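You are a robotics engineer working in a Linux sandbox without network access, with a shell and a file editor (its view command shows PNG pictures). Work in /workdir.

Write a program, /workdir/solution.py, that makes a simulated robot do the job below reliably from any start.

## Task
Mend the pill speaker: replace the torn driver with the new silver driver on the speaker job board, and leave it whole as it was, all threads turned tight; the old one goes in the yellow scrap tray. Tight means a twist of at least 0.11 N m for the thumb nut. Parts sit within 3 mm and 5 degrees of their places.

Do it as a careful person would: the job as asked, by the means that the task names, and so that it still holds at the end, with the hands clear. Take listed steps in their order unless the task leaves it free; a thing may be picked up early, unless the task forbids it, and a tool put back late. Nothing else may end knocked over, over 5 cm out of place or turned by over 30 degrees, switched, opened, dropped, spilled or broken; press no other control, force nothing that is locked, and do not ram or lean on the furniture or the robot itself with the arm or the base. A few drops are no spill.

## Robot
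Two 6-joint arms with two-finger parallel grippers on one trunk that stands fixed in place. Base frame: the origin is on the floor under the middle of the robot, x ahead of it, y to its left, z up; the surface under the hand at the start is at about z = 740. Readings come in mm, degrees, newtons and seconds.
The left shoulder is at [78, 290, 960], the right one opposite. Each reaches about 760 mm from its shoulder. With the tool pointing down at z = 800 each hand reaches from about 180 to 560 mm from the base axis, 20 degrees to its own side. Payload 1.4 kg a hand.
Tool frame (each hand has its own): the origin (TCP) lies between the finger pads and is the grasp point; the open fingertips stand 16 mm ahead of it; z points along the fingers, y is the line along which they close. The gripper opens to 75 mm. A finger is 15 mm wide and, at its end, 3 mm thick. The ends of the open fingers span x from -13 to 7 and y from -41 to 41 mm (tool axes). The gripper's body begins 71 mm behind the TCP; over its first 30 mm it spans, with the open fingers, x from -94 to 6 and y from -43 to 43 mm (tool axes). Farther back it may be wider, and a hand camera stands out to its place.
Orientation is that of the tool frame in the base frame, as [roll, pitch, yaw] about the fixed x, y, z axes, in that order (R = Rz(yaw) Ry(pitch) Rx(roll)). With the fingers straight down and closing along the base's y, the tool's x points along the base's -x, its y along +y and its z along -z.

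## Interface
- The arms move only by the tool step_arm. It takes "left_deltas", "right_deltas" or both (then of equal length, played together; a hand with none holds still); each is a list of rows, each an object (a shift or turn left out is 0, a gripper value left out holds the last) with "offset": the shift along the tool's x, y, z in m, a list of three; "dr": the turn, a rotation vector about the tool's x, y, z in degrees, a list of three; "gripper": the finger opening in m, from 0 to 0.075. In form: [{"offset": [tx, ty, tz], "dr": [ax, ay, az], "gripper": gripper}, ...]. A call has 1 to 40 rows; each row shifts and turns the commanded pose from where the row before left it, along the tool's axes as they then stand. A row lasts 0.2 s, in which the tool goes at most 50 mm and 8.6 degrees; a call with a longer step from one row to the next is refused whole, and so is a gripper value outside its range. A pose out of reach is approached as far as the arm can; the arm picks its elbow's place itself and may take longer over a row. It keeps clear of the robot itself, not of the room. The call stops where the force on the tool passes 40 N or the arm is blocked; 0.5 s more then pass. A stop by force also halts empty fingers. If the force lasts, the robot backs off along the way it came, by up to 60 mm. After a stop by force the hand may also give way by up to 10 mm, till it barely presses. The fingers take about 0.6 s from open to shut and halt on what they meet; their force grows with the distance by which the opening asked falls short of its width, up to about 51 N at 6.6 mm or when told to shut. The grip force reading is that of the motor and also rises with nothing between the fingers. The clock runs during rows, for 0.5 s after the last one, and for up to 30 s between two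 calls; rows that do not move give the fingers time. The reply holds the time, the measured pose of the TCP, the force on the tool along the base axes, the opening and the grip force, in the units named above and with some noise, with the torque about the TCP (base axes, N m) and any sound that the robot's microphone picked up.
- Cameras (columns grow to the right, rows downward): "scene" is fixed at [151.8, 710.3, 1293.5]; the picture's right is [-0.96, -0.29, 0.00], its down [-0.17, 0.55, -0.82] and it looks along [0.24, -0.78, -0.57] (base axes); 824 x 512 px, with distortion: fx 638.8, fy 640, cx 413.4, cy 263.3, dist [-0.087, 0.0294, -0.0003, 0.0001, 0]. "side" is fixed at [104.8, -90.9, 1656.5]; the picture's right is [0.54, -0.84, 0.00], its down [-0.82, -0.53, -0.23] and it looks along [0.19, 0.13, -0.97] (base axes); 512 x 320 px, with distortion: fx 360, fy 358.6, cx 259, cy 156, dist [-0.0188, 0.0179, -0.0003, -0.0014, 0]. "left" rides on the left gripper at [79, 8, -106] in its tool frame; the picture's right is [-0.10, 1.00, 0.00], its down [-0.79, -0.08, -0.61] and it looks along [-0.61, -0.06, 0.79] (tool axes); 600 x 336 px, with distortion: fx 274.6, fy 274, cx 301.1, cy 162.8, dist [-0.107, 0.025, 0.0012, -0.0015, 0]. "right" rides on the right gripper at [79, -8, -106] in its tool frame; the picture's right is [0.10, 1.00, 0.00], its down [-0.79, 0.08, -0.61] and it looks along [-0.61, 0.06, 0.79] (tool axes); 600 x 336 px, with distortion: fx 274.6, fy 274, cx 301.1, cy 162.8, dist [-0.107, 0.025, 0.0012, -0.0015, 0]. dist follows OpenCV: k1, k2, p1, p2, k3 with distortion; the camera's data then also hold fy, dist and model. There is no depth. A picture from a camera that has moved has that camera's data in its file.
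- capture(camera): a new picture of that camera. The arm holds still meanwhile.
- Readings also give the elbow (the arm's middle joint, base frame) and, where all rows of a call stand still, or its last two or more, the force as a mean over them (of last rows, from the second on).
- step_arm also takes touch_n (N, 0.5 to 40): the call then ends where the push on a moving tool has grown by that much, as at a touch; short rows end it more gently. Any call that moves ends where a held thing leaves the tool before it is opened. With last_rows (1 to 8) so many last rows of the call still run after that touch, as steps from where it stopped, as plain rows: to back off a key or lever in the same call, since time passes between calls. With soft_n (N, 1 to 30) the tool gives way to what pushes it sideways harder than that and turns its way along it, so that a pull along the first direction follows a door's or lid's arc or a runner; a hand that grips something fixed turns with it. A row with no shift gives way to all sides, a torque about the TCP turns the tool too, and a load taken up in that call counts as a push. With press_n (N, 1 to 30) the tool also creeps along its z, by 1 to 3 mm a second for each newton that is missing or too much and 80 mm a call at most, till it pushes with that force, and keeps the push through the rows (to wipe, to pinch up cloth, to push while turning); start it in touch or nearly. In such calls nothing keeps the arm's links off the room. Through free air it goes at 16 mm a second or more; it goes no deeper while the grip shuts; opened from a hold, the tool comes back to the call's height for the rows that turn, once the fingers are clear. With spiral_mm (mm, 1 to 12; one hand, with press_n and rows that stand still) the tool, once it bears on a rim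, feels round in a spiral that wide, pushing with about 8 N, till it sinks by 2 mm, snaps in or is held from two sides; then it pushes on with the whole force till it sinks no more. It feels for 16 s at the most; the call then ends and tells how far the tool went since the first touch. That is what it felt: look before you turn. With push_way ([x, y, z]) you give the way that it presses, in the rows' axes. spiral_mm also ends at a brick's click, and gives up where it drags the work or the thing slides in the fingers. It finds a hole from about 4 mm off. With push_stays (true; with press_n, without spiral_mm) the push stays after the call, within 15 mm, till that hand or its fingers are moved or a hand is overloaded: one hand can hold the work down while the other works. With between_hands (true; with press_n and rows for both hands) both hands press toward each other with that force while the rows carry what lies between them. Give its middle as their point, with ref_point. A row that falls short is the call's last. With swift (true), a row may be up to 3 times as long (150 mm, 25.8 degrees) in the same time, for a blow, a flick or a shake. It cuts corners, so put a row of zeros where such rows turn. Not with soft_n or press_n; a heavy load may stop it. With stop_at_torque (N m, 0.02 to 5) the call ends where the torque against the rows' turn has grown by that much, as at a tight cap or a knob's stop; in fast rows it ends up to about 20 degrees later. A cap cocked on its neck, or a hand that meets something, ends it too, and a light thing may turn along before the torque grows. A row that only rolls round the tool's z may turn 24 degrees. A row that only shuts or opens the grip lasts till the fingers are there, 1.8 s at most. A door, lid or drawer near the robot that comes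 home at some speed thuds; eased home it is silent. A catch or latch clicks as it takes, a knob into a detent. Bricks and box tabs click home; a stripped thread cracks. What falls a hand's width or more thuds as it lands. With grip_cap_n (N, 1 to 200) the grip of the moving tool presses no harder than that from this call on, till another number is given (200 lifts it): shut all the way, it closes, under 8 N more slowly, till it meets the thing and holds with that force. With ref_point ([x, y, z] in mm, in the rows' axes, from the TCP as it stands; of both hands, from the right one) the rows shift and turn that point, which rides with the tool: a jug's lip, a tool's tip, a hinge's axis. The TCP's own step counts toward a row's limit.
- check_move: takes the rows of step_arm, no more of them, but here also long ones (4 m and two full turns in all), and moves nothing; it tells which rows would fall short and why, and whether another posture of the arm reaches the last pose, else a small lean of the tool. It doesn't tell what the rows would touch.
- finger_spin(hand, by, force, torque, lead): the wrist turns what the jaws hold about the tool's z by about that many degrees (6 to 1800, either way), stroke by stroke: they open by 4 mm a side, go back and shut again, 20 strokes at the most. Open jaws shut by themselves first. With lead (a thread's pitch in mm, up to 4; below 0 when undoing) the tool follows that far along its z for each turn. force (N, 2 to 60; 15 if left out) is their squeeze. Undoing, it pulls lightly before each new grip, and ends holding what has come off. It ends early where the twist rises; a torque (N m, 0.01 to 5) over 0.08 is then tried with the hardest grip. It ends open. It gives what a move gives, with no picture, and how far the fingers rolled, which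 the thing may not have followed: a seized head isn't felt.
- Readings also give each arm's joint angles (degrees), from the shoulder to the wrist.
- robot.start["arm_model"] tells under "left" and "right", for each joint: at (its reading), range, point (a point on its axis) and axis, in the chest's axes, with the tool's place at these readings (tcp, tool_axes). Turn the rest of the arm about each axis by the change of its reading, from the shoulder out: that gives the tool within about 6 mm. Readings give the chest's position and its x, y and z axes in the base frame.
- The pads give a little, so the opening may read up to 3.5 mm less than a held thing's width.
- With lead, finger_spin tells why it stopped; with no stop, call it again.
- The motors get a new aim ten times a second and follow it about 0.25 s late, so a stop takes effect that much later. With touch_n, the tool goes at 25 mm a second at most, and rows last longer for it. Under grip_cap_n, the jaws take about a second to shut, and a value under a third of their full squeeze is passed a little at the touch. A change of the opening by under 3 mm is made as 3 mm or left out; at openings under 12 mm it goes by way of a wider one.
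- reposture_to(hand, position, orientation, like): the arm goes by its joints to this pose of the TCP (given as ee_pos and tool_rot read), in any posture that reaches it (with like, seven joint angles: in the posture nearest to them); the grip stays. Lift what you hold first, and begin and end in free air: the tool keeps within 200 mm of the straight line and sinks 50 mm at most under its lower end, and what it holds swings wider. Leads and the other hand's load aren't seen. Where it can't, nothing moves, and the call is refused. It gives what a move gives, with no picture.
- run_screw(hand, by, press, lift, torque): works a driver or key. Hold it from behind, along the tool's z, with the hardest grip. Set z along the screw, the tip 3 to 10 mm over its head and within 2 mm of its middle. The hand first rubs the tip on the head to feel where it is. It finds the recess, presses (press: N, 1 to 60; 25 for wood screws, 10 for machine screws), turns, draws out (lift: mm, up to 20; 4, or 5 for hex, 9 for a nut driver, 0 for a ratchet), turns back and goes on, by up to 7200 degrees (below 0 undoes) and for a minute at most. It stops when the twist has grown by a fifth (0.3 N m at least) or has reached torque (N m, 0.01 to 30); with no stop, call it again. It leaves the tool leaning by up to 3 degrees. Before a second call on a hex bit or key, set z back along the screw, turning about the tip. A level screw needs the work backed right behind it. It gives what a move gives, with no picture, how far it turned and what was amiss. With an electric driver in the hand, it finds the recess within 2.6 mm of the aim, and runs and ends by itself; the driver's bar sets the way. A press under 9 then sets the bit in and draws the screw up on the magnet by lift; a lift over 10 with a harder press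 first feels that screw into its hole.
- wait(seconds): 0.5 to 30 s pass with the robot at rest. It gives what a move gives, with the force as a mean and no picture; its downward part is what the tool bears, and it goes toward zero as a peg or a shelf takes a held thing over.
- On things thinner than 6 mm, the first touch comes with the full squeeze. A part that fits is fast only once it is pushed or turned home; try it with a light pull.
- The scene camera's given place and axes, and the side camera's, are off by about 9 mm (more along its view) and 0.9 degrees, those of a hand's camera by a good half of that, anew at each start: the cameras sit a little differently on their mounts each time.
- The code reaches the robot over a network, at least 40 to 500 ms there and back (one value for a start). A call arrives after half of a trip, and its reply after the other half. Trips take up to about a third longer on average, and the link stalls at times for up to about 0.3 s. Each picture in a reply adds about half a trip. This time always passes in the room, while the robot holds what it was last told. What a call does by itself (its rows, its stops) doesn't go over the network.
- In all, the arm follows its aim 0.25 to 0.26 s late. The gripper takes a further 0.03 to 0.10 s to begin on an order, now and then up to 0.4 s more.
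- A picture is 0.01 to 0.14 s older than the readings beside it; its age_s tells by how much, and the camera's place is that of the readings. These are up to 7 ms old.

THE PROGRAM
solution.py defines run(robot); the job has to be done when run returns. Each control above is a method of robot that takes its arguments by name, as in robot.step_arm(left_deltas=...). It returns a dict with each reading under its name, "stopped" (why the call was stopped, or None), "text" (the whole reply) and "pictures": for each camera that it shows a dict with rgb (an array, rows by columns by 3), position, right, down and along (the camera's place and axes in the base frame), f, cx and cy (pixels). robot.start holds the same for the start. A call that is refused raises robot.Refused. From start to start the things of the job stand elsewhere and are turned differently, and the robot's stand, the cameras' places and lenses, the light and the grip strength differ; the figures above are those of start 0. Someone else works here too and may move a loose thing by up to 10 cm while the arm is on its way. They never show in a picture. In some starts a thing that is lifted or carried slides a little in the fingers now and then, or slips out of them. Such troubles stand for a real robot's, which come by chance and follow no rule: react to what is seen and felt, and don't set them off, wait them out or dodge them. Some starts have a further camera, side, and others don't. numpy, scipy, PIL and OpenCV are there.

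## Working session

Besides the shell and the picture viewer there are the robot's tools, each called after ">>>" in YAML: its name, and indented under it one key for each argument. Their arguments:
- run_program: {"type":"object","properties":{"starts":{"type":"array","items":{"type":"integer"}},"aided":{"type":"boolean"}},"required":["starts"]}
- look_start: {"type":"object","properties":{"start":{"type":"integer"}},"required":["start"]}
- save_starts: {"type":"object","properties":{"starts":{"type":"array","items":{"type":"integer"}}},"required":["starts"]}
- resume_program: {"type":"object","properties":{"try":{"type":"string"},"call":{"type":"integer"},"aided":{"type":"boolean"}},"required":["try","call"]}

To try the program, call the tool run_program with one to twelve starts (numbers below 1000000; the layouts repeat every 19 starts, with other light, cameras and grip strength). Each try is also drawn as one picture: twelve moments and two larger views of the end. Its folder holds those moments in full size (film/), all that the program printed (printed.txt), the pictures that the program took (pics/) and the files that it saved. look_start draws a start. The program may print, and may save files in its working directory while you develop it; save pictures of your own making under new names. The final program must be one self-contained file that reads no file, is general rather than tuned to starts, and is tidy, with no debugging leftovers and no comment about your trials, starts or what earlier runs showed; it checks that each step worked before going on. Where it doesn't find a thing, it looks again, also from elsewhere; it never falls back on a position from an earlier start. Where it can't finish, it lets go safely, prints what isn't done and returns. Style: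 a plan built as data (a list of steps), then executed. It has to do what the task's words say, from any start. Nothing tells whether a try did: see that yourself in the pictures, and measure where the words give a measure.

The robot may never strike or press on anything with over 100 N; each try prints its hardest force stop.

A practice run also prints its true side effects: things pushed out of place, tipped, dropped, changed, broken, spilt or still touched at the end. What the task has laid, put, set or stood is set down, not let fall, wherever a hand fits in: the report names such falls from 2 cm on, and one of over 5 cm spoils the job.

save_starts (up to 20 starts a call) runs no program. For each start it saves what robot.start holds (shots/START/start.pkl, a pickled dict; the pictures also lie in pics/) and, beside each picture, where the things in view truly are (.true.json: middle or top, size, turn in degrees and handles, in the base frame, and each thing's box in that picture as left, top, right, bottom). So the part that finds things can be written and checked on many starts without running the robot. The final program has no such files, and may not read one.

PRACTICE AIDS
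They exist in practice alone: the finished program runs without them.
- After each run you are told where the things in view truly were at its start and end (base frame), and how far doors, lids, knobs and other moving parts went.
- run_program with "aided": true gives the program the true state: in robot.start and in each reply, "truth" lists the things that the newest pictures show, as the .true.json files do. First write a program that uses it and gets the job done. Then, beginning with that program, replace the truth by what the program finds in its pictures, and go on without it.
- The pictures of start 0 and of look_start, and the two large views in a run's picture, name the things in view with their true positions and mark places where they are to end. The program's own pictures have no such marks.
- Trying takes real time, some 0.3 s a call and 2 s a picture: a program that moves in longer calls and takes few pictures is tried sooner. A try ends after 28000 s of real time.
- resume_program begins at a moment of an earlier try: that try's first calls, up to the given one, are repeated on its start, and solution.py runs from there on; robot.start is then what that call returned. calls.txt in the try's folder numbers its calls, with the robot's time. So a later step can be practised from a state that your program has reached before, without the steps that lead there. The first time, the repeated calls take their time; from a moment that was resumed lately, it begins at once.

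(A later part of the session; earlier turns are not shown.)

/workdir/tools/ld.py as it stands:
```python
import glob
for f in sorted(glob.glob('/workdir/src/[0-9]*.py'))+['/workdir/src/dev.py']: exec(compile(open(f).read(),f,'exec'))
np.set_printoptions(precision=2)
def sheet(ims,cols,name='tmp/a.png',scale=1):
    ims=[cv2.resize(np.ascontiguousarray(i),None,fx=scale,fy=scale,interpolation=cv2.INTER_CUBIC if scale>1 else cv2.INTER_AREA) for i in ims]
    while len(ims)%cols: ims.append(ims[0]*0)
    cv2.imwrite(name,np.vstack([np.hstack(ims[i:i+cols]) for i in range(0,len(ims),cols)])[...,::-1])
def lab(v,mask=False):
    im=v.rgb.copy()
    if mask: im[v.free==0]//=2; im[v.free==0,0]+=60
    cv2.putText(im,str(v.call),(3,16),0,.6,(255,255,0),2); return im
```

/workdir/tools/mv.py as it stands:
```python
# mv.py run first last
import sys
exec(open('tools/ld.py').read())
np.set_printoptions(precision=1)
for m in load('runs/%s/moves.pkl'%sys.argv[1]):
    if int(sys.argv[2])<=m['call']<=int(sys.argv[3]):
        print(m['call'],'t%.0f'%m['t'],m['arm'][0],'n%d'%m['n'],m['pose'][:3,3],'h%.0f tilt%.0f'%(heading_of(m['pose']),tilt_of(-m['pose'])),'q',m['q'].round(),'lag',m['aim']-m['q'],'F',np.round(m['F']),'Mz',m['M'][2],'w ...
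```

```bash
cd /workdir && python tools/mv.py 074_start36 644 662 | cut -c1-250; cat src/30_arm.py
```

```text
644 t1463 l n13 [291.3 163.6 769.2] h-107 tilt15 q [ 30.  20. 133.  25.  76. -78.] lag [ 0.4  0.8  0.7 -0.9  0.7  0.5] F [ 1. -0.  2.] Mz -0.03 w 75.1 carry_speaker/pick/onward 
645 t1464 l n1 [291.1 163.7 769.2] h-107 tilt15 q [ 30.  20. 133.  25.  76. -78.] lag [ 0.3  0.8  0.7 -0.9  0.6  0.5] F [1. 1. 5.] Mz -0.04 w 57.8 pick/close_on/grip 
647 t1466 l n4 [291.4 164.3 776.8] h-107 tilt15 q [ 30.  19. 133.  28.  76. -78.] lag [ 0.4 -2.3 -1.3  0.3  0.6  0.7] F [ 0.  0. -8.] Mz -0.03 w 57.8 pick/rise 
648 t1471 l n17 [473.5 -20.8 789.2] h-104 tilt15 q [ 38.  71.  36.  69.  77. -68.] lag [ 0.3 -1.   0.7 -0.6  0.6  0.6] F [-5.  4. -3.] Mz -0.06 w 57.8 travel/cross 
650 t1473 l n4 [469.2 -18.1 781.4] h-104 tilt15 q [ 38.  70.  39.  67.  77. -68.] lag [ 0.3 -3.9 -0.3 -0.9 -0.8 -0.4] F [-1.  0. -8.] Mz 0.06 w 57.8 carry_speaker/put 
651 t1475 l n7 [465.4 -15.9 770.8] h-104 tilt14 q [ 38.  71.  40.  67.  77. -68.] lag [ 0.3  2.1  1.2 -2.1 -0.8  0.8] F [ 6. -4.  8.] Mz -0.13 w 57.8 carry_speaker/put 
652 t1477 l n5 [466.4 -15.6 771.2] h-104 tilt14 q [ 38.  71.  39.  67.  77. -68.] lag [ 0.1 -0.7  0.7 -0.5 -0.2  0. ] F [-3.  1. -1.] Mz 0.0 w 68.8 carry_speaker/put/let_go 
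653 t1480 l n10 [471.2 -16.2 844.6] h-104 tilt14 q [ 38.  71.  23.  83.  77. -68.] lag [ 0.4  1.1  0.6  0.3 -0.2  0.6] F [-5.  6.  0.] Mz 0.02 w 68.8 let_go/rise 
654 t1482 l n2 [472.4 -16.8 849. ] h-104 tilt14 q [ 38.  73.  18.  86.  77. -68.] lag [ 0.2 -0.4  2.8 -1.4 -0.2  0.6] F [-3.  2.  2.] Mz -0.06 w 74.9 let_go/rise 
656 t1484 l n2 [468.9 -15.  852.1] h-104 tilt14 q [ 37.  68.  26.  82.  77. -68.] lag [-0.3  0.3 -3.7  1.6  0.6  0.4] F [ 7. -5. -1.] Mz -0.04 w 74.9 let_go/rise/followed 
659 t1487 l n1 [469.3 -14.3 855.5] h-104 tilt15 q [ 37.  68.  25.  82.  77. -68.] lag [-0.   0.3  0.3 -0.1 -0.  -0.1] F [-5.  3.  0.] Mz 0.01 w 74.9 free_hands/grip 
661 t1493 l n20 [269.8 323.7 961.4] h1 tilt0 q [ -5.  -2. 111.  73.  90.  -6.] lag [ 0.3 -0.7  0.7  0.5  0.7  0.7] F [3. 0. 2.] Mz -0.07 w 74.9 travel/park/cross 
662 t1496 r n12 [425.5 -44.3 914.6] h35 tilt8 q [36. 44. 58. 69. 90. -3.] lag [ 0.2  0.9 -0.3  0.2 -0.4 -0.7] F [-6. -5. -2.] Mz -0.08 w 75.1 vantage/travel/cross 


# ---------------------------------------------------------------- arms

FRICTION = np.array([0.22, 1.25, 0.78, 0.58, 0.65, 0.6])    # degrees a joint trails its aim, as a rule
DROOP = np.array([0, -0.22, -0.17, 0, 0, 0])                # degrees its aim leads it either way
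STIFFNESS = np.radians([80, 80, 80, 10, 10, 10])            # N m per degree
POSTURE = np.array([0, 30, 75, 72, 90, 0.0])
STILL, UP = {"offset": [0, 0, 0]}, np.array([0, 0, 1.0])
WRIST = np.array([-44, 0, -190.0])                          # in the tool frame
PLAY = np.array([0.17, 0.04, 0.02, 0.03, 0.06, 0.03])       # degrees a link trails its motor


def tool_reading(reply, side):
    return pose_of(reply[side + "_ee_pos"],
                   Rotation.from_euler("xyz", reply[side + "_tool_rot"], degrees=True).as_matrix())


def camera_reading(picture):
    axes = np.array([picture["right"], picture["down"], picture["along"]]).T
    return pose_of(picture["position"], Rotation.from_matrix(axes).as_matrix())


class Arm:
    """One arm: its readings, its calibration, and moves that allow for its soft joints."""

    def __init__(self, robot, side):
        start = robot.start
        self.robot, self.side, self.sign = robot, side, 1 if side == "left" else -1
        self.chain = Chain(start["arm_model"][side], pose_of(start["chest position"], np.array(start["chest axes"]).T))
        self.set_errors(np.zeros((3, 6)))
        self.mount = self.given_mount = inv(tool_reading(start, side)) @ camera_reading(start["pictures"][side])
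        self.load, self.droop, self.friction = np.zeros(3), DROOP, FRICTION
        self.other = self.part = None
        self.unsure = self.learned = self.parked = False
        self.note(start)
        self.aim = self.joints

    def note(self, reply):
        joints = np.array(reply[self.side + "_joint angles"])[Chain.USED]
        self.joints = self.chain.inverse(tool_reading(reply, self.side), joints)[0]
        if reply.get("stopped"):
            self.aim, self.unsure = self.joints, True
        self.width = reply[self.side + "_width"]
        self.twist = reply[self.side + "_moment"][2]

    def call(self, control, **arguments):
        reply = control(**arguments)
        self.note(reply)
        self.other.note(reply)
        return reply

    # -- where the links truly are

    def set_errors(self, errors):
        """Rows, each in units of its likely size: the joints' offsets, their sag, the tool's shift and the base's tilt."""
        self.errors = errors
        middle = at(400, 0, 800)
        self.base = middle @ nudged(np.eye(4), errors[2] * [0, 0, 0, 0.7, 0.7, 0.7]) @ inv(middle)

    def leverage(self, joints):
        """Per joint: how much more the wrist's weight bears on it than usual, and its turn per mm of the tool."""
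        pose, slope = self.chain.forward(joints)
        back = np.swapaxes(slope, -1, -2)
        lever = pose[..., None, :3, :3] @ np.array([-44, 0, -110.0])
        weight = np.degrees(back[..., 2]) + np.cross(back[..., 3:], lever)[..., 2]
        return weight / 100 + [0, 4, 2.6, 0, 0, 0], np.linalg.solve(back @ slope + 1e-4 * np.eye(6), back[..., :3])

    def links(self, joints, leverage=None):
        """The links' true angles at some readings. The shift fades as the arm stretches."""
        strain, turns = self.leverage(joints) if leverage is None else leverage
        shift = turns @ (self.errors[2, :3] * 20)
        shift /= np.maximum(1, norm(shift, axis=-1, keepdims=True) / 12)
        return joints + self.errors[0] * [0.6, 0.7, 0.7, 3, 1.5, 3] + self.errors[1] * strain * 0.3 + shift

    def trail(self):
        return PLAY * np.clip((self.aim - self.joints) / 0.3, -1, 1)

    @property
    def pose(self):
        return self.base @ self.chain.forward(self.links(self.joints) - self.trail())[0]

    def solve(self, poses, start=None):
        """Joint readings at which the tool truly stands at the poses, and the degrees left to the limits."""
        if start is None:
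            start = np.broadcast_to(POSTURE, poses.shape[:-2] + (6,)).copy()
            bearing = self.bearing(poses @ np.r_[WRIST, 1])
            start[..., 0] = bearing * self.chain.axes[0, 2]
            start[..., 5] = wrapped(bearing - heading_of(poses)) * self.chain.axes[0, 2]
        links, miss = self.chain.inverse(inv(self.base) @ poses, start)
        joints = links
        for _ in range(2 if len(poses) > 200 else 5):
            joints = joints + links - self.links(joints)
        room = np.minimum(joints - self.chain.low, self.chain.high - joints)
        room[..., 2] = np.minimum(joints, links)[..., 2] - 17      # the elbow is to stay bent
        return joints, np.where(miss < 0.5, room.min(-1), -90)

    # -- moving

    def balance(self, joints, force):
        """The aim at which the tool, at these joints, gives a force (N), and how far friction lets the aim be off it."""
        strain = self.leverage(joints)[0] * [0, 1, 0, 0, 0, 0]
        bend = np.degrees(np.divide(force, 1000) @ self.chain.forward(joints)[1][..., :3, :]) / STIFFNESS
        return joints + self.droop + 0.09 * strain + bend, np.maximum(0.1, self.friction - 0.37 * strain)

    def rows(self, aims, grip=None, swift=False):
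        """Rows for step_arm that take the aim through these joint values."""
        rows, poses = [], self.chain.forward(np.vstack([self.aim, aims]))[0]
        for before, after in zip(poses, poses[1:]):
            whole = gap(before, after)
            parts = int(max(norm(whole[:3]) / 48, norm(whole[3:]) / 8.3) / (3 if swift else 1)) + 1
            for part in range(parts):
                axes = nudged(before, whole * part / parts)[:3, :3]
                rows.append({"offset": (whole[:3] @ axes / parts / 1000).tolist(),
                             "dr": (whole[3:] @ axes / parts).tolist()})
        if grip is not None:
            rows[0]["gripper"] = grip / 1000
        self.aim, self.parked = aims[-1], False
        return rows

    def lead(self, poses):
        """Aims that take the tool through the poses, ahead of its friction and its load."""
        joints, room = self.solve(np.array(poses))
        if room[0] < -60:
            joints[0], room[0] = self.joints, 0
        met = np.nonzero(room > -60)[0]
        joints = np.array([np.interp(np.arange(len(poses)), met, column[met]) for column in joints.T]).T
        astray = (self.base @ self.chain.forward(self.links(joints))[0] - poses)[:, :3, 3]
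        if room[-1] < -5 or astray[:, 2].min() < -15 or norm(astray, axis=1).max() > 80:
            raise Trouble(f"the {self.side} arm can't reach {poses[-1][:3, 3].round()}")
        middle, friction = self.balance(self.joints, np.zeros(3))
        way, ways, reached = np.clip((self.aim - middle) / friction, -1, 1), [], joints[0]
        for target in joints[1:]:
            moves = abs(target - reached) > 0.04
            way, reached = np.where(moves, np.sign(target - reached), way), np.where(moves, target, reached)
            ways.append(way)
        self.way = np.where(abs(joints[-1] - joints[max(-3, -len(joints))]) > 0.4, way, 0)
        middle, friction = self.balance(joints, self.load)
        return np.clip(middle + np.array(ways[:1] + ways) * (friction + PLAY), self.chain.low + 0.5, self.chain.high - 0.5)

    def bearing(self, point):
        way = np.asarray(point)[..., :2] - self.chain.points[0, :2]
        return np.degrees(np.arctan2(way[..., 1], way[..., 0]))

    def line(self, start, end, speed):
        """Poses after start up to end, so many mm apart, turning the way that the wrist can."""
        first, last = (self.bearing(pose[:3, 3]) + wrapped(heading_of(pose) - self.bearing(pose[:3, 3]))
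                       for pose in (start, end))
        rest = gap(start, nudged(end, np.r_[0, 0, 0, 0, 0, first - last]))
        count = int(max(norm(rest[:3]) / speed, (norm(rest[3:]) + abs(last - first)) / min(7, speed / 3))) + 1
        return [nudged(nudged(start, rest * share), np.r_[0, 0, 0, 0, 0, (last - first) * share])
                for share in np.arange(1, count + 1) / count]

    def path(self, goals, speed):
        poses = [self.pose]
        for goal in goals:
            poses += self.line(poses[-1], goal, speed)
        return self.lead(poses)

    def send(self, rows, rest=1, **options):
        rows = rows + [STILL] * rest
        for first in range(0, len(rows), 40):
            reply = self.call(self.robot.step_arm, **{self.side + "_deltas": rows[first:first + 40]}, **options)
            if reply["stopped"]:
                if "stop_at_torque" in options and "torque" in reply["stopped"]:
                    return True
                raise Trouble(f"the {self.side} arm {reply['stopped'].split(';')[0]}")
        if abs(self.aim - self.joints)[[0, 5]].max() > 12:
            self.aim, self.unsure = self.joints, True
            raise Trouble(f"the {self.side} arm fell short of its rows")
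        return False

    def reset(self):
        """Tell the arm to stand where it is, so that its aim is known again."""
        pose, joints = self.chain.forward(self.joints)[0], self.joints
        try:
            self.call(self.robot.reposture_to, hand=self.side, position=pose[:3, 3].tolist(),
                      orientation=Rotation.from_matrix(pose[:3, :3]).as_euler("xyz", degrees=True).tolist(),
                      like=np.insert(joints, 2, 0).tolist())
            self.aim, self.unsure = joints, False
        except self.robot.Refused:
            self.send(self.pushing(joints, self.load))

    def move(self, *goals, speed=35, grip=None, rest=1, free=True):
        """Go through the goals; in free air, learn from the end how far the joints trail."""
        self.send(self.rows(self.path(goals, speed), grip), rest)
        if free and rest and self.followed(goals[-1]):
            middle, friction = self.balance(self.joints, self.load)
            surprise = 0.1 * np.clip(self.aim - middle - self.way * friction, -0.5, 0.5)
            self.droop, self.friction = self.droop + surprise * abs(self.way), self.friction + surprise * self.way

    def followed(self, goal, again=True):
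        """Whether the joints are near their aim. If not, and the goal is close, it is tried once more."""
        middle, friction = self.balance(self.joints, self.load)
        if (abs(self.aim - middle) - friction).max() < 2:
            return True
        self.reset()
        if not again or norm(gap(goal, self.pose)[:3]) > 25:
            raise Blocked(f"the {self.side} arm is held back")
        self.send(self.rows(self.path([goal], 8)))
        self.followed(goal, again=False)
        return False

    def approach(self, goal, tolerance, drop):
        """Come onto a pose with every joint running as it will for a drop from there, and trim till the pose is met."""
        target, below = self.solve(np.array([goal, raised(goal, -drop)]))[0]
        way = np.where(below - target < -0.2, -1, 1)
        run = way * np.maximum(abs(below - target) * 12 / drop, [0.6, 0.6, 0.6, 1, 1, 1])
        middle, friction = self.balance(target, self.load)
        ahead, trim = way * (friction + PLAY), 0
        for attempt in range(6):
            back = middle - run - ahead
            self.send(self.rows(np.array([(self.aim + back) / 2, back, back]
                                         + [middle + ahead + trim - run * share for share in (0.75, 0.5, 0.25, 0)])))
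            if not self.followed(goal):
                continue
            miss = gap(goal, self.pose)
            if max(norm(miss[:2]), abs(miss[2]) / 3, 1.5 * norm(miss[3:])) < tolerance * (1 + attempt / 8):
                break
            trim = np.clip(trim + (1 if attempt == 0 else 0.6) * (target - self.joints + self.trail()), -1, 1)

    def onward(self, drop, speed=3):
        """Go on straight down, keeping each joint's lead."""
        start = self.pose
        joints = self.solve(np.array([start] + self.line(start, raised(start, -drop), speed)))[0]
        self.send(self.rows(self.aim + joints[1:] - joints[0]))

    def drawn_in(self, poses):
        """The poses, each moved as far toward the shoulder as the arm's reach calls for."""
        inward = self.chain.points[0, :2] - poses[:, :2, 3]
        shifts = np.multiply.outer([0, 6, 12, 20, 32, 48, 70], inward / norm(inward, axis=1, keepdims=True))
        options = at(shifts[..., 0], shifts[..., 1]) @ poses
        return options[(self.solve(options)[1] > 0).argmax(0), np.arange(len(poses))]

    def rise(self, height, speed=8, **options):
        self.move(*self.drawn_in(raised(self.pose, [height])), speed=speed, **options)

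    def pushing(self, joints, force):
        """Rows that make the tool, held at these joints, push with a force."""
        return self.rows(self.aim + np.outer([0.25, 0.5, 0.75, 1], self.balance(joints, force)[0] - self.aim))

    def grip(self, width, force=200):
        self.send([{"gripper": width / 1000}], rest=0, grip_cap_n=force)

    # -- looking

    def look(self):
        """A picture of the hand's camera, with the gripper masked out."""
        picture = self.robot.capture(camera=self.side)["pictures"][self.side]
        self.joints = self.chain.inverse(camera_reading(picture) @ inv(self.given_mount), self.joints)[0]
        tool = self.pose
        view = View(picture, tool @ self.mount)
        view.tool, view.joints, view.trail, view.arm = tool, self.joints, self.trail(), self.side
        outline = np.vstack([FINGER, [[5, 0, -50], [5, 30, -62], [-55, 25, -62]]]) + [0, self.width / 2, 0]
        for side in (1, -1):
            view.hide(placed(tool, outline[:7] * [1, side, 1]))
            view.hide(placed(tool, outline[[0, 1, 6, 7, 8, 9, 10]] * [1, side, 1]))
        view.free[258:, 100:500] = 0
        return view
```

```bash
cd /workdir && cat src/52_eyes.py src/40_parts.py
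```

```text
# ---------------------------------------------------------------- looking

OVERVIEWS = ((265, 300, 0, -5), (370, 300, 0, 0), (360, 130, 0, 5), (265, 110, 0, -5), (290, 30, -50, 15))
LEVEL = (3, 3, 1.2, 0.4, 0.4, 1.5)      # how far a thing that stands on the board may be off, along and about its axes
# swing off the arm's bearing, lean, distance, and the place along the grille
VIEWPOINTS = ((0, 10, 190, 0), (-50, 0, 170, 25), (-80, 15, 190, -25), (-30, 26, 170, 0), (25, -5, 170, -25),
              (80, 0, 175, 20), (55, 22, 200, 0), (-100, -5, 180, 0), (100, -5, 180, 0))


def viewpoint(target, heading, lean, distance):
    """The tool pose whose camera sees the target above the fingers, from that distance."""
    pose, angle = hand_at(heading=heading, lean=lean), np.radians(np.clip(46 - lean, 13, 22))
    sight = [79, 0, -106] + distance * np.array([-np.sin(angle), 0, np.cos(angle)])
    return at(*(np.asarray(target) - pose[:3, :3] @ sight)) @ pose


def leanings(view, pose):
    """A driver's pose, tipped every way about its flange, as far as the camera would still see its face."""
    top = pose @ at(z=23)
    sight = view.pose[:3, 3] - top[:3, 3]
    tops = [nudged(top, tilt * np.array([0, 0, 0, np.cos(way), np.sin(way), 0]))
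            for tilt in (18, 36, 54) for way in np.linspace(0, 2 * np.pi, 4 + tilt // 4, endpoint=False)]
    return [top @ at(z=-23) for top in tops if top[:3, 2] @ sight > 0.55 * norm(sight)]


def best_of(finds, count):
    return sorted(finds, key=lambda find: -find[1])[:count]


def dark_patches(colours):
    grey = np.nan_to_num(colours[..., 0], nan=-1)
    return (ndi.grey_closing(grey, 45) - grey > 0.3) & (abs(colours[..., 1]) < 0.2) & (abs(colours[..., 2]) < 0.06)


class Eyes(Bench):
    """Calibration, and finding things in the pictures of the hands' cameras."""

    def learn_camera(self, arm):
        """Find where the camera sits on its hand, from the fingers' outlines against the room."""
        for attempt in range(3):
            shots = []
            for width in (35, 75):
                views = []
                for k in (0, 1) if width == 35 else (1, 0):
                    arm.move(hand_at(360, arm.sign * (220 + 40 * k), 1080 + 20 * k,
                                     arm.sign * (5 + 10 * k - 20 * attempt), 62 + 6 * k + 8 * attempt),
                             speed=45, grip=width, rest=3)
                    views.append(arm.look())
                views[0].log = np.maximum(views[0].log, views[1].log)
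                shots.append((views[0], arm.width))
            mount, agree = fit_mount(shots, arm.mount)
            if agree > 0.75:
                arm.mount = mount
                return
        raise Trouble(f"the {arm.side} camera doesn't show its fingers clearly")

    def calibrate(self):
        """Fit the joints' errors and the speaker's places to all sightings of the grille; returns the worst miss."""
        groups = [(arm, [np.array(column) for column in zip(*[s[1:] for s in self.sightings if s[0] == arm.side])])
                  for arm in self.arms]
        groups = [(arm, columns, arm.leverage(columns[0])) for arm, columns in groups if columns]
        count = 18 * len(groups)

        def misses(values):
            x, y, yaw = values[count:].reshape(-1, 3).T
            result, priors, tops = [], [values[:count]], at(x, y, GRILLE_TOP, yaw)
            for (arm, columns, leverage), errors in zip(groups, values[:count].reshape(-1, 3, 6)):
                joints, trail, stand, seen, weight = columns
                arm.set_errors(errors)
                tools = arm.base @ arm.chain.forward(arm.links(joints, leverage) - trail)[0]
                result.append((weight @ gap(seen, inv(tools @ arm.mount) @ tops[stand])[..., None]).ravel())
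                usual = arm.chain.forward(np.array([POSTURE, arm.links(POSTURE)]))[0][:, :, 3]
                priors.append((arm.base @ usual[1] - usual[0])[:3] / 2.5)
            return np.concatenate(result + priors)

        start = np.concatenate([arm.errors.ravel() for arm, _, _ in groups] + self.stands)
        values = least_squares(misses, start, loss="soft_l1", f_scale=3, x_scale="jac", max_nfev=20).x
        self.stands = list(values[count:].reshape(-1, 3))
        x, y, yaw = self.stands[-1]
        self.speaker.pose = at(x, y, BOARD, yaw)
        return abs(misses(values)[:6 * len(self.sightings)]).max()

    def sight(self, arm, stand):
        """Look at the grille, and take what is seen into the calibration; stand numbers the speaker's place."""
        view = arm.look()
        found = sight_grille(view, levelled(self.speaker.pose, GRILLE_TOP))
        if found is None:
            return False
        top, weight = found
        if stand == len(self.stands):
            self.stands.append(np.r_[top[:2, 3], yaw_of(top)])
        self.sightings.append((arm.side, view.joints, view.trail, stand, inv(view.pose) @ top, weight))
        if self.calibrate() > 15:
            raise Trouble("the speaker has been moved")
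        return True

    def vantage(self, arm, target, heading, lean=0, distance=190):
        """Go where the camera sees a point, leaning more and turning less if need be; returns whether the arm could."""
        swing = wrapped(heading - arm.bearing(target))
        poses = np.array([viewpoint(target, heading - less * swing, more, distance)
                          for less in (0, 0.4, 0.7) for more in range(lean, 43, 8)])
        poses = raised(poses, (GRILLE_TOP + 45 - poses[:, 2, 3]).clip(0))
        good = self.reach(arm, poses, self.blocks()) > 6
        if good.any():
            self.travel(arm, poses[good.argmax()], grip=75)
        return good.any()

    def learn_arms(self, *rounds):
        """Look at the grille from several sides while it stands still; each round is an arm and its viewpoints."""
        kept, errors, stand = list(self.sightings), [arm.errors for arm in self.arms], len(self.stands)
        try:
            for arm, viewpoints in rounds:
                seen = 0
                for swing, lean, distance, along in viewpoints:
                    top = self.speaker.pose @ at(z=GRILLE_TOP - BOARD)
                    target = placed(top, [along, 0, 0])
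                    heading = arm.bearing(target) + arm.sign * swing
                    if abs(wrapped(heading - yaw_of(top), 180)) < 45:
                        target = placed(at(*top[:3, 3], heading), [-35, 0, 0])
                    seen += self.vantage(arm, target, heading, lean, distance) and self.sight(arm, stand)
                if seen < (1 if arm.learned else 2):
                    raise Trouble(f"the {arm.side} camera doesn't find the grille")
        except Trouble:
            self.sightings, self.stands = kept, self.stands[:stand]
            for arm, old in zip(self.arms, errors):
                arm.set_errors(old)
            raise
        for arm, _ in rounds:
            arm.learned = True

    def overview(self, arm, hidden=()):
        """Pictures of the arm's side of the bench, with some parts masked out."""
        views = []
        for x, y, heading, lean in OVERVIEWS:
            self.travel(arm, hand_at(x, arm.sign * y, 955, arm.sign * heading, lean), grip=75)
            views.append(arm.look())
            for part in hidden:
                views[-1].hide(placed(part.pose, part.hull()), 3)
        return views

    def nearest(self, pose, arms):
        return sorted(arms, key=lambda arm: norm(pose[:2, 3] - arm.chain.points[0, :2]))

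    def find_speaker(self):
        """Find the long dark thing with the grille's holes, and calibrate the arm that is nearer to it."""
        for scout in self.arms:
            for pose, length, _ in blobs(dark_patches(fused(self.overview(scout), 35)), 8000, 9)[:2]:
                arm, self.speaker.pose = self.nearest(pose, self.arms)[0], pose
                for swing in (0, 40, -40) if length > 150 else ():
                    if self.vantage(arm, raised(pose, 60)[:3, 3], arm.bearing(pose[:3, 3]) + swing, 10, 220):
                        found = self.match(arm.look(), self.speaker, pose)
                        if found is not None:
                            self.speaker.pose = found
                            return self.learn_arms((arm, VIEWPOINTS))
        raise Trouble("the speaker isn't to be found")

    def find_board(self, grey):
        """The board is the large grey patch, which what stands on it may cut into pieces."""
        known = self.board is not None and self.inside(map_points()) > 15
        pieces = patches(grey | known, 25000, 5)
        for group in [*combinations(pieces, 1), *combinations(pieces, 2)]:
            pose, length, width = rectangle(np.vstack(group))
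            if 620 < length < 700 and 230 < width < 360:
                break
        else:
            raise Trouble("the job board isn't to be found")
        self.board = pose @ at(yaw=-90), np.array([width, length]) / 2
        self.surroundings = [(self.board[0] @ at(x, y), half, BOARD + 35) for x, y, half in (
            (width / 2 + 118, 0, (100, 600)), (0, length / 2 + 118, (400, 100)), (0, -length / 2 - 118, (400, 100)))]

    def survey(self):
        """Find the board, the tray, the new driver and whatever else stands on the board."""
        known, new = [part for part in self.loose() if part.seen], self.parts["new driver"]
        views = [view for arm in self.arms if arm.learned for view in self.overview(arm, known)]
        bright, warm, green = np.moveaxis(fused(views), -1, 0)
        self.find_board((abs(warm) < 0.2) & (abs(green) < 0.06) & (bright < 0.6))
        inner = self.inside(map_points()) > 9
        yellow = ndi.binary_dilation(warm > 0.85, iterations=3)
        self.clutter = [(pose, (length / 2, width / 2), BOARD + 18) for pose, length, width
                        in blobs(((abs(warm) > 0.25) | (abs(green) > 0.08)) & inner & ~yellow, 1500, 5)]
        if not self.locate(views, self.tray, blobs((warm > 0.85) & inner, 3000)):
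            raise Trouble("the tray isn't to be found")
        if not (new.seen or self.locate(views, new, self.cones(views))):
            views += [view for arm in self.arms if not arm.learned for view in self.overview(arm, known)]
            if not self.locate(views, new, self.cones(views)):
                raise Trouble("the new driver isn't to be found")

    def cones(self, views):
        """The small dark blobs on the board, in either arm's map."""
        inner = self.inside(map_points()) > 9
        maps = [fused([view for view in views if view.arm == side], 22) for side in sorted({view.arm for view in views})]
        return [blob for colours in maps for blob in blobs(dark_patches(colours) & inner, 350)[:6] if blob[1] < 80]

    def inside(self, points):
        """How far points are inside the board's rim."""
        pose, half = self.board
        return (half - abs((points[..., :2] - pose[:2, 3]) @ pose[:2, :2])).min(-1)

    @staticmethod
    def locate(views, part, guesses):
        """Find a part's shape at one of some blobs of the map, in the pictures that show most of it; returns whether it did."""
        best = 0.12, None
        for guess, _, _ in guesses:
            guess = levelled(guess, BOARD)
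            corners = placed(guess, part.hull())
            for view in sorted(views, key=lambda view: norm(view.pose[:3, 3] - guess[:3, 3])
                               / (view.shows(view.pixels(corners)).mean() + 0.01) ** 3)[:2]:
                pose, score = seek_shape(view, guess, part.edges, 25, part.swing)
                pose, agree = fit_shape(view, pose, part.edges, (3, 3, 1.5, 0.4, 0.4, 3), 5)
                best = max(best, (score * agree, pose), key=lambda found: found[0])
        if best[1] is not None:
            part.pose = levelled(best[1], BOARD)
        return best[1] is not None

    def edges(self, part):
        """What shows of a part; of the open speaker, with the parts that are in it now."""
        if part is not self.speaker:
            return part.edges
        inside = {name: shifted(part.edges, part.seat) for name, part in self.parts.items() if part.seated and part.edges}
        if "plate" in inside:
            return inside["plate"] + UNDER_PLATE_EDGES + ([] if len(inside) > 4 else stud_edges(45, None))
        if "gasket" in inside:
            return inside["gasket"] + stud_edges(41, PALE)
        return sum(inside.values(), CIRCUIT_EDGES + stud_edges(37, PALE))

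    def shows_holes(self, part):
        return part is self.grille or part is self.speaker and self.grille.seated

    def match(self, view, part, guess, spread=LEVEL, span=12, drops=(0,)):
        """The part's pose in a picture, close to a guess or so many mm under it, or None."""
        if self.shows_holes(part):
            top = at(z=part.size[2])
            found = sight_grille(view, guess @ top)
            return None if found is None else found[0] @ inv(top)
        edges = self.edges(part)
        pose, _ = max((seek_shape(view, raised(guess, -drop), edges, span, min(5, part.swing)) for drop in drops),
                      key=lambda found: found[1])
        pose, agree = fit_shape(view, pose, edges, spread, 5 if len(drops) > 1 else 3)
        return pose if agree > 0.4 else None

    def sees(self, view, part):
        """Take a part's place from a picture, if that shows it about where it was."""
        pose = self.match(view, part, levelled(part.pose, BOARD) if part in (self.speaker, self.tray) else part.pose)
        if pose is None or norm(gap(part.pose, pose)[:2]) > 20:
            return False
        part.pose, part.seen = pose, part is not self.tray
        return True

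    def see(self, view, part):
        if not self.sees(view, part):
            raise Trouble(f"the {part.name} isn't where it was")

    def visit(self, arm, part):
        """Go and see a part from above, if need be from several sides and with the other arm."""
        top = placed(part.pose, [0, 0, part.size[2]])
        if not any(self.vantage(scout, top, scout.bearing(top) + swing, 0, 170) and self.sees(scout.look(), part)
                   for scout in (arm, arm.other) if scout.learned for swing in (0, 40, -40, 80, -80)):
            raise Trouble(f"the {part.name} isn't where it was")

    def spot_in(self, view, part, last):
        """The part's pose in a picture, anywhere round a place and also on top of other things, or None."""
        for other in self.parts.values():
            alike = np.allclose(other.size[:2], part.size[:2]) or part.round and other is self.tray
            if alike and other is not part and not (other.seated and other.long):
                view.hide(placed(self.where(other), other.hull()), 5)
        if self.shows_holes(part):
            return self.match(view, part, levelled(last, BOARD))
        edges = self.edges(part)
        level = [seek_shape(view, levelled(last, BOARD + height), edges, 130, part.swing)
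                 for height in ((0,) if part is self.speaker else (0, 14, 28, 42))]
        tipped = [seek_shape(view, guess, edges, 20, part.swing) for pose, _ in best_of(level, 2)
                  for guess in leanings(view, pose)] if "driver" in part.name else []
        finds = [(None, 0.45 if part.round else 0.22)]
        for guesses, spread, reach, odds in ((level[:1], LEVEL, 5, 1), (level[1:], (3, 3, 6, 5, 5, 3), 8, 0.85),
                                             (best_of(tipped, 4), (3, 3, 10, 10, 10, 4), 5, 0.75)):
            for guess, score in guesses:
                pose, agree = fit_shape(view, guess, edges, spread, reach)
                finds.append((pose, odds * score * agree))
        return best_of(finds, 1)[0][0]

    def search(self, part):
        """Look for a part from several sides till two finds agree; the place where it was last counts as one."""
        finds = [part.pose]
        for arm in self.nearest(part.pose, [arm for arm in self.arms if arm.learned]):
            for swing, ahead in ((0, 0), (50, -30), (-50, -30), (0, 70), (90, -70), (-90, -70), (0, -70)):
                heading = arm.bearing(part.pose[:3, 3]) + swing
                target = placed(at(*part.pose[:2, 3], BOARD + part.size[2], heading), [ahead - 25, 0, 0])
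                pose = self.spot_in(arm.look(), part, part.pose) if self.vantage(arm, target, heading, 0, 230) else None
                if pose is not None:
                    if any(norm(gap(find, pose)[:3]) < 8 and tilt_of(inv(find) @ pose) < 10 for find in finds):
                        part.pose, part.seen = pose, True
                        return True
                    finds.append(pose)
        return False

    def see_held(self, arm, fresh=False):
        """Measure how the hand holds its part; returns the picture, with that part masked out, and if it showed."""
        view, part = arm.look(), arm.part
        pose, tilts = view.tool @ part.held, np.where(abs(part.held[1, :2]) > 0.7, 0.6 if fresh else 3, 1)
        if part.round:
            spread, span = ((3, 3, 0.3, 0.3, 0.3, 0), 8) if fresh else ((0.4, 0.4, 3, 0.3, 0.3, 0), 0)
        else:
            spread, span = (3, 3, 2, *tilts, 1.5), 8 if fresh else 3
        found = None
        if part is not self.speaker:
            found = self.match(view, part, pose, spread, span, (0,) if fresh else (0, -3, 3, 6, 9))
        if found is not None:
            part.held = inv(view.tool) @ found
        view.hide(placed(view.tool @ part.held, part.hull()), 4)
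        return view, found is not None

    def sits(self, part, leeway=3.5):
        """Whether a loose part, as it was last seen, lies in its seat."""
        miss = inv(levelled(self.speaker.pose, BOARD) @ part.seat) @ part.pose
        return (abs(miss[:3, 3]) < [7, 7, leeway]).all() and tilt_of(miss) < 3.5 and abs(wrapped(yaw_of(miss), 2 * part.swing)) < 5

    def tell_drivers_apart(self):
        """The torn driver has a brown flange, the good one a silver one."""
        arm, drivers = self.worker, [self.parts["good driver"], self.parts["torn driver"]]
        flange = np.array([[x * a, y * b, 23] for x, y in ((20, 13), (13, 20)) for a in (1, -1) for b in (1, -1)])
        middle = placed(self.speaker.pose, [0, 0, 35])
        for heading in wrapped(yaw_of(self.speaker.pose) + 90, 180) + np.array([0, 30, -30, 60, -60]):
            if self.vantage(arm, middle, heading, 0, 170):
                view = arm.look()
                self.see(view, self.speaker)
                spots = view.pixels(np.array([placed(self.where(part), flange) for part in drivers]))
                warmth = np.median(view.sample(view.log, spots) @ BLUE, axis=1)
                if view.shows(spots).all() and abs(warmth[0] - warmth[1]) > 0.1:
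                    if warmth[0] > warmth[1]:
                        drivers[0].seat, drivers[1].seat = drivers[1].seat, drivers[0].seat
                    self.parts["new driver"].seat = drivers[1].seat
                    return
        raise Trouble("the torn driver can't be told from the good one")


# ---------------------------------------------------------------- the parts
# A part's frame has its origin in the middle of its underside, and x along its length.

GRILLE_TOP = BOARD + 60
STUD_X, DRIVER_X, STUD_TOP = 92.8, 47.8, 54.7
DARK, PALE = np.ones(3) / 3, -np.ones(3) / 3
BRASS, BLUE, GREEN = np.array([-0.6, -0.2, 0.8]), np.array([1, 0, -1.0]), np.array([1, -1, 0.0])

HOLES, STUDS = (DRIVER_X, -DRIVER_X), (STUD_X, -STUD_X)

NUT_EDGES = [Edge(np.vstack([disc(10.2, 0), disc(10.2, 10)]), BRASS)]
DRIVER_EDGES = [Edge(np.vstack([disc(19, 23), disc(18.3, 24.3), disc(16.7, 25)]), DARK), Edge(slab(46, 46, 4.5, 23))] + [
    Edge(disc(1.7, 23, x, y), DARK) for x in (-18, 18) for y in (-18, 18)]
GASKET_EDGES = [Edge(np.vstack([slab(212, 50, 25, 0), slab(212, 50, 25, 5)]), BLUE)] + [
    Edge(disc(19.8, z, x), -BLUE, side) for x in HOLES for z, side in ((0, -1), (5, 1))]
PLATE_EDGES = [Edge(slab(212, 50, 25, 4)), Edge(slab(212, 50, 25, 0), None, 1), Edge(slab(30, 12, 0.5, 13))] + [
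    Edge(disc(19.8, z, x), None, side) for x in HOLES for z, side in ((0, -1), (4, 0))] + [Edge(disc(3, 4, x)) for x in STUDS]
UNDER_PLATE_EDGES = [Edge(slab(212, 50, 25, 35.7), BLUE, 1)] + [Edge(disc(19.8, 35.7, x), -BLUE, -1) for x in HOLES]
TRAY_EDGES = [Edge(np.vstack([slab(100, 85, 8, 0), slab(100, 85, 8, 20)]), BRASS)]
CIRCUIT_EDGES = [Edge(slab(34, 38.5, 0.5, 27.3), GREEN)]


def shifted(edges, pose):
    return [Edge(placed(pose, edge.solid), edge.colour, edge.side) for edge in edges]


def stud_edges(low, colour):
    return [Edge(np.vstack([disc(2.5, low, x), disc(2.5, STUD_TOP - 1.2, x), disc(1.4, STUD_TOP, x)]), colour)
            for x in STUDS]


class Part:
    """A thing of the job: its shape, how it is gripped, and where it is now."""

    def __init__(self, name, size, edges=None, across=0, tips=0, headings=(), back=0, force=30, weight=0.0,
                 seat=None, entry=0, slack=0):
        self.name, self.size, self.edges, self.weight = name, size, edges, weight
        self.across, self.force = across, force     # the width that the fingers grip, and how hard
        self.tips, self.headings, self.back = tips, headings, back      # where the fingertips go, and which ways round
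        self.seat, self.entry = seat, entry         # its place in the housing, and the height at which it is free of it
        self.slack = slack                          # it has gone in if it is no higher than this over its place
        self.seated, self.seen = seat is not None, name == "speaker"     # seen: from close by
        self.pose = self.held = self.spot = None    # when loose; in the tool frame when held; the spot kept for it
        self.sag = 0.0                              # when held, an end may hang so much lower than is known
        self.long, self.round = size[0] > 2 * size[1], size[0] < 30
        self.swing = 0 if self.round else 45 if size[0] == size[1] else 90     # a wider turn shows nothing new
        self.opening, self.hover = min(75, across + 22), max(40, size[2] - tips + 18)

    def grasp(self, heading, lean=0, along=0):
        return at(along, yaw=heading) @ hand_at(-self.back, 0, self.tips + 4 + abs(lean) / 12, 0, lean) @ at(z=-12)

    def handles(self):
        """All that it can be gripped by at need: the heading, the place along it, and the width there."""
        if self.round:
            return [(heading, 0, self.across) for heading in range(0, 360, 24)]
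        places = (0, 35, -35, 70, -70) if self.headings == (0, 180) else (0,)
        bridge = [(90, 0, 55), (270, 0, 55)] if self.name == "gasket" else []
        return [(heading, along, self.across) for heading in self.headings for along in places] + bridge

    def hull(self):
        length, width, height = self.size
        radius = width / 2 if self.long or self.round else 4
        return np.vstack([slab(length, width, radius, 0), slab(length, width, radius, height)])

    def spine(self):
        """Points and a radius, whose circles cover the ground that the part takes."""
        length, width, _ = self.size
        along = np.linspace(-1, 1, 7) * (length - width) / 2 if self.long else [0]
        return np.outer(along, [1, 0, 0]), width / 2 if self.long or self.round else 0.65 * width


class Nut(Part):
    """A thumb nut, and what is learned while it is turned."""

    def __init__(self, name, x):
        super().__init__(name, (20.4, 20.4, 10), NUT_EDGES, 20, 0, (0, 90, 180, 270), seat=at(x, 0, 45), entry=10,
                         slack=1.3)
        self.rise = 0.0     # how far up its stud it is
        self.begin(at())

    def begin(self, pose):
        """Keep where the nut is to stay, and start anew on how far a stroke drags it and how a back swing lands."""
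        self.home, self.walk, self.landing = pose[:2, 3], np.zeros(2), np.array([0, 0, 2.0])


def make_parts():
    along, across, square = (0, 180), (90, 270), (0, 90, 180, 270)
    driver = dict(size=(46, 46, 25), edges=DRIVER_EDGES, across=46, tips=16, headings=square, weight=0.5,
                  entry=15, slack=7)
    parts = [
        Part("speaker", (230, 58, 60), None, 58, 3, along, force=60, weight=6),
        Part("grille", (230, 58, 38), None, 58, 12, along, back=20, force=60, weight=1, seat=at(z=22), entry=24,
             slack=12),
        Nut("first nut", STUD_X),
        Nut("second nut", -STUD_X),
        Part("plate", (212, 50, 13), PLATE_EDGES, 30, 5, across, weight=0.5, seat=at(z=40.7), entry=14, slack=5),
        Part("gasket", (212, 50, 5), GASKET_EDGES, 50, -0.5, along, seat=at(z=35.7), entry=19, slack=4.5),
        Part("good driver", seat=at(-DRIVER_X, 0, 13.6), **driver),
        Part("torn driver", seat=at(DRIVER_X, 0, 13.6), **driver),
        Part("new driver", **driver),
        Part("tray", (100, 85, 20), TRAY_EDGES)]
    return {part.name: part for part in parts}
```

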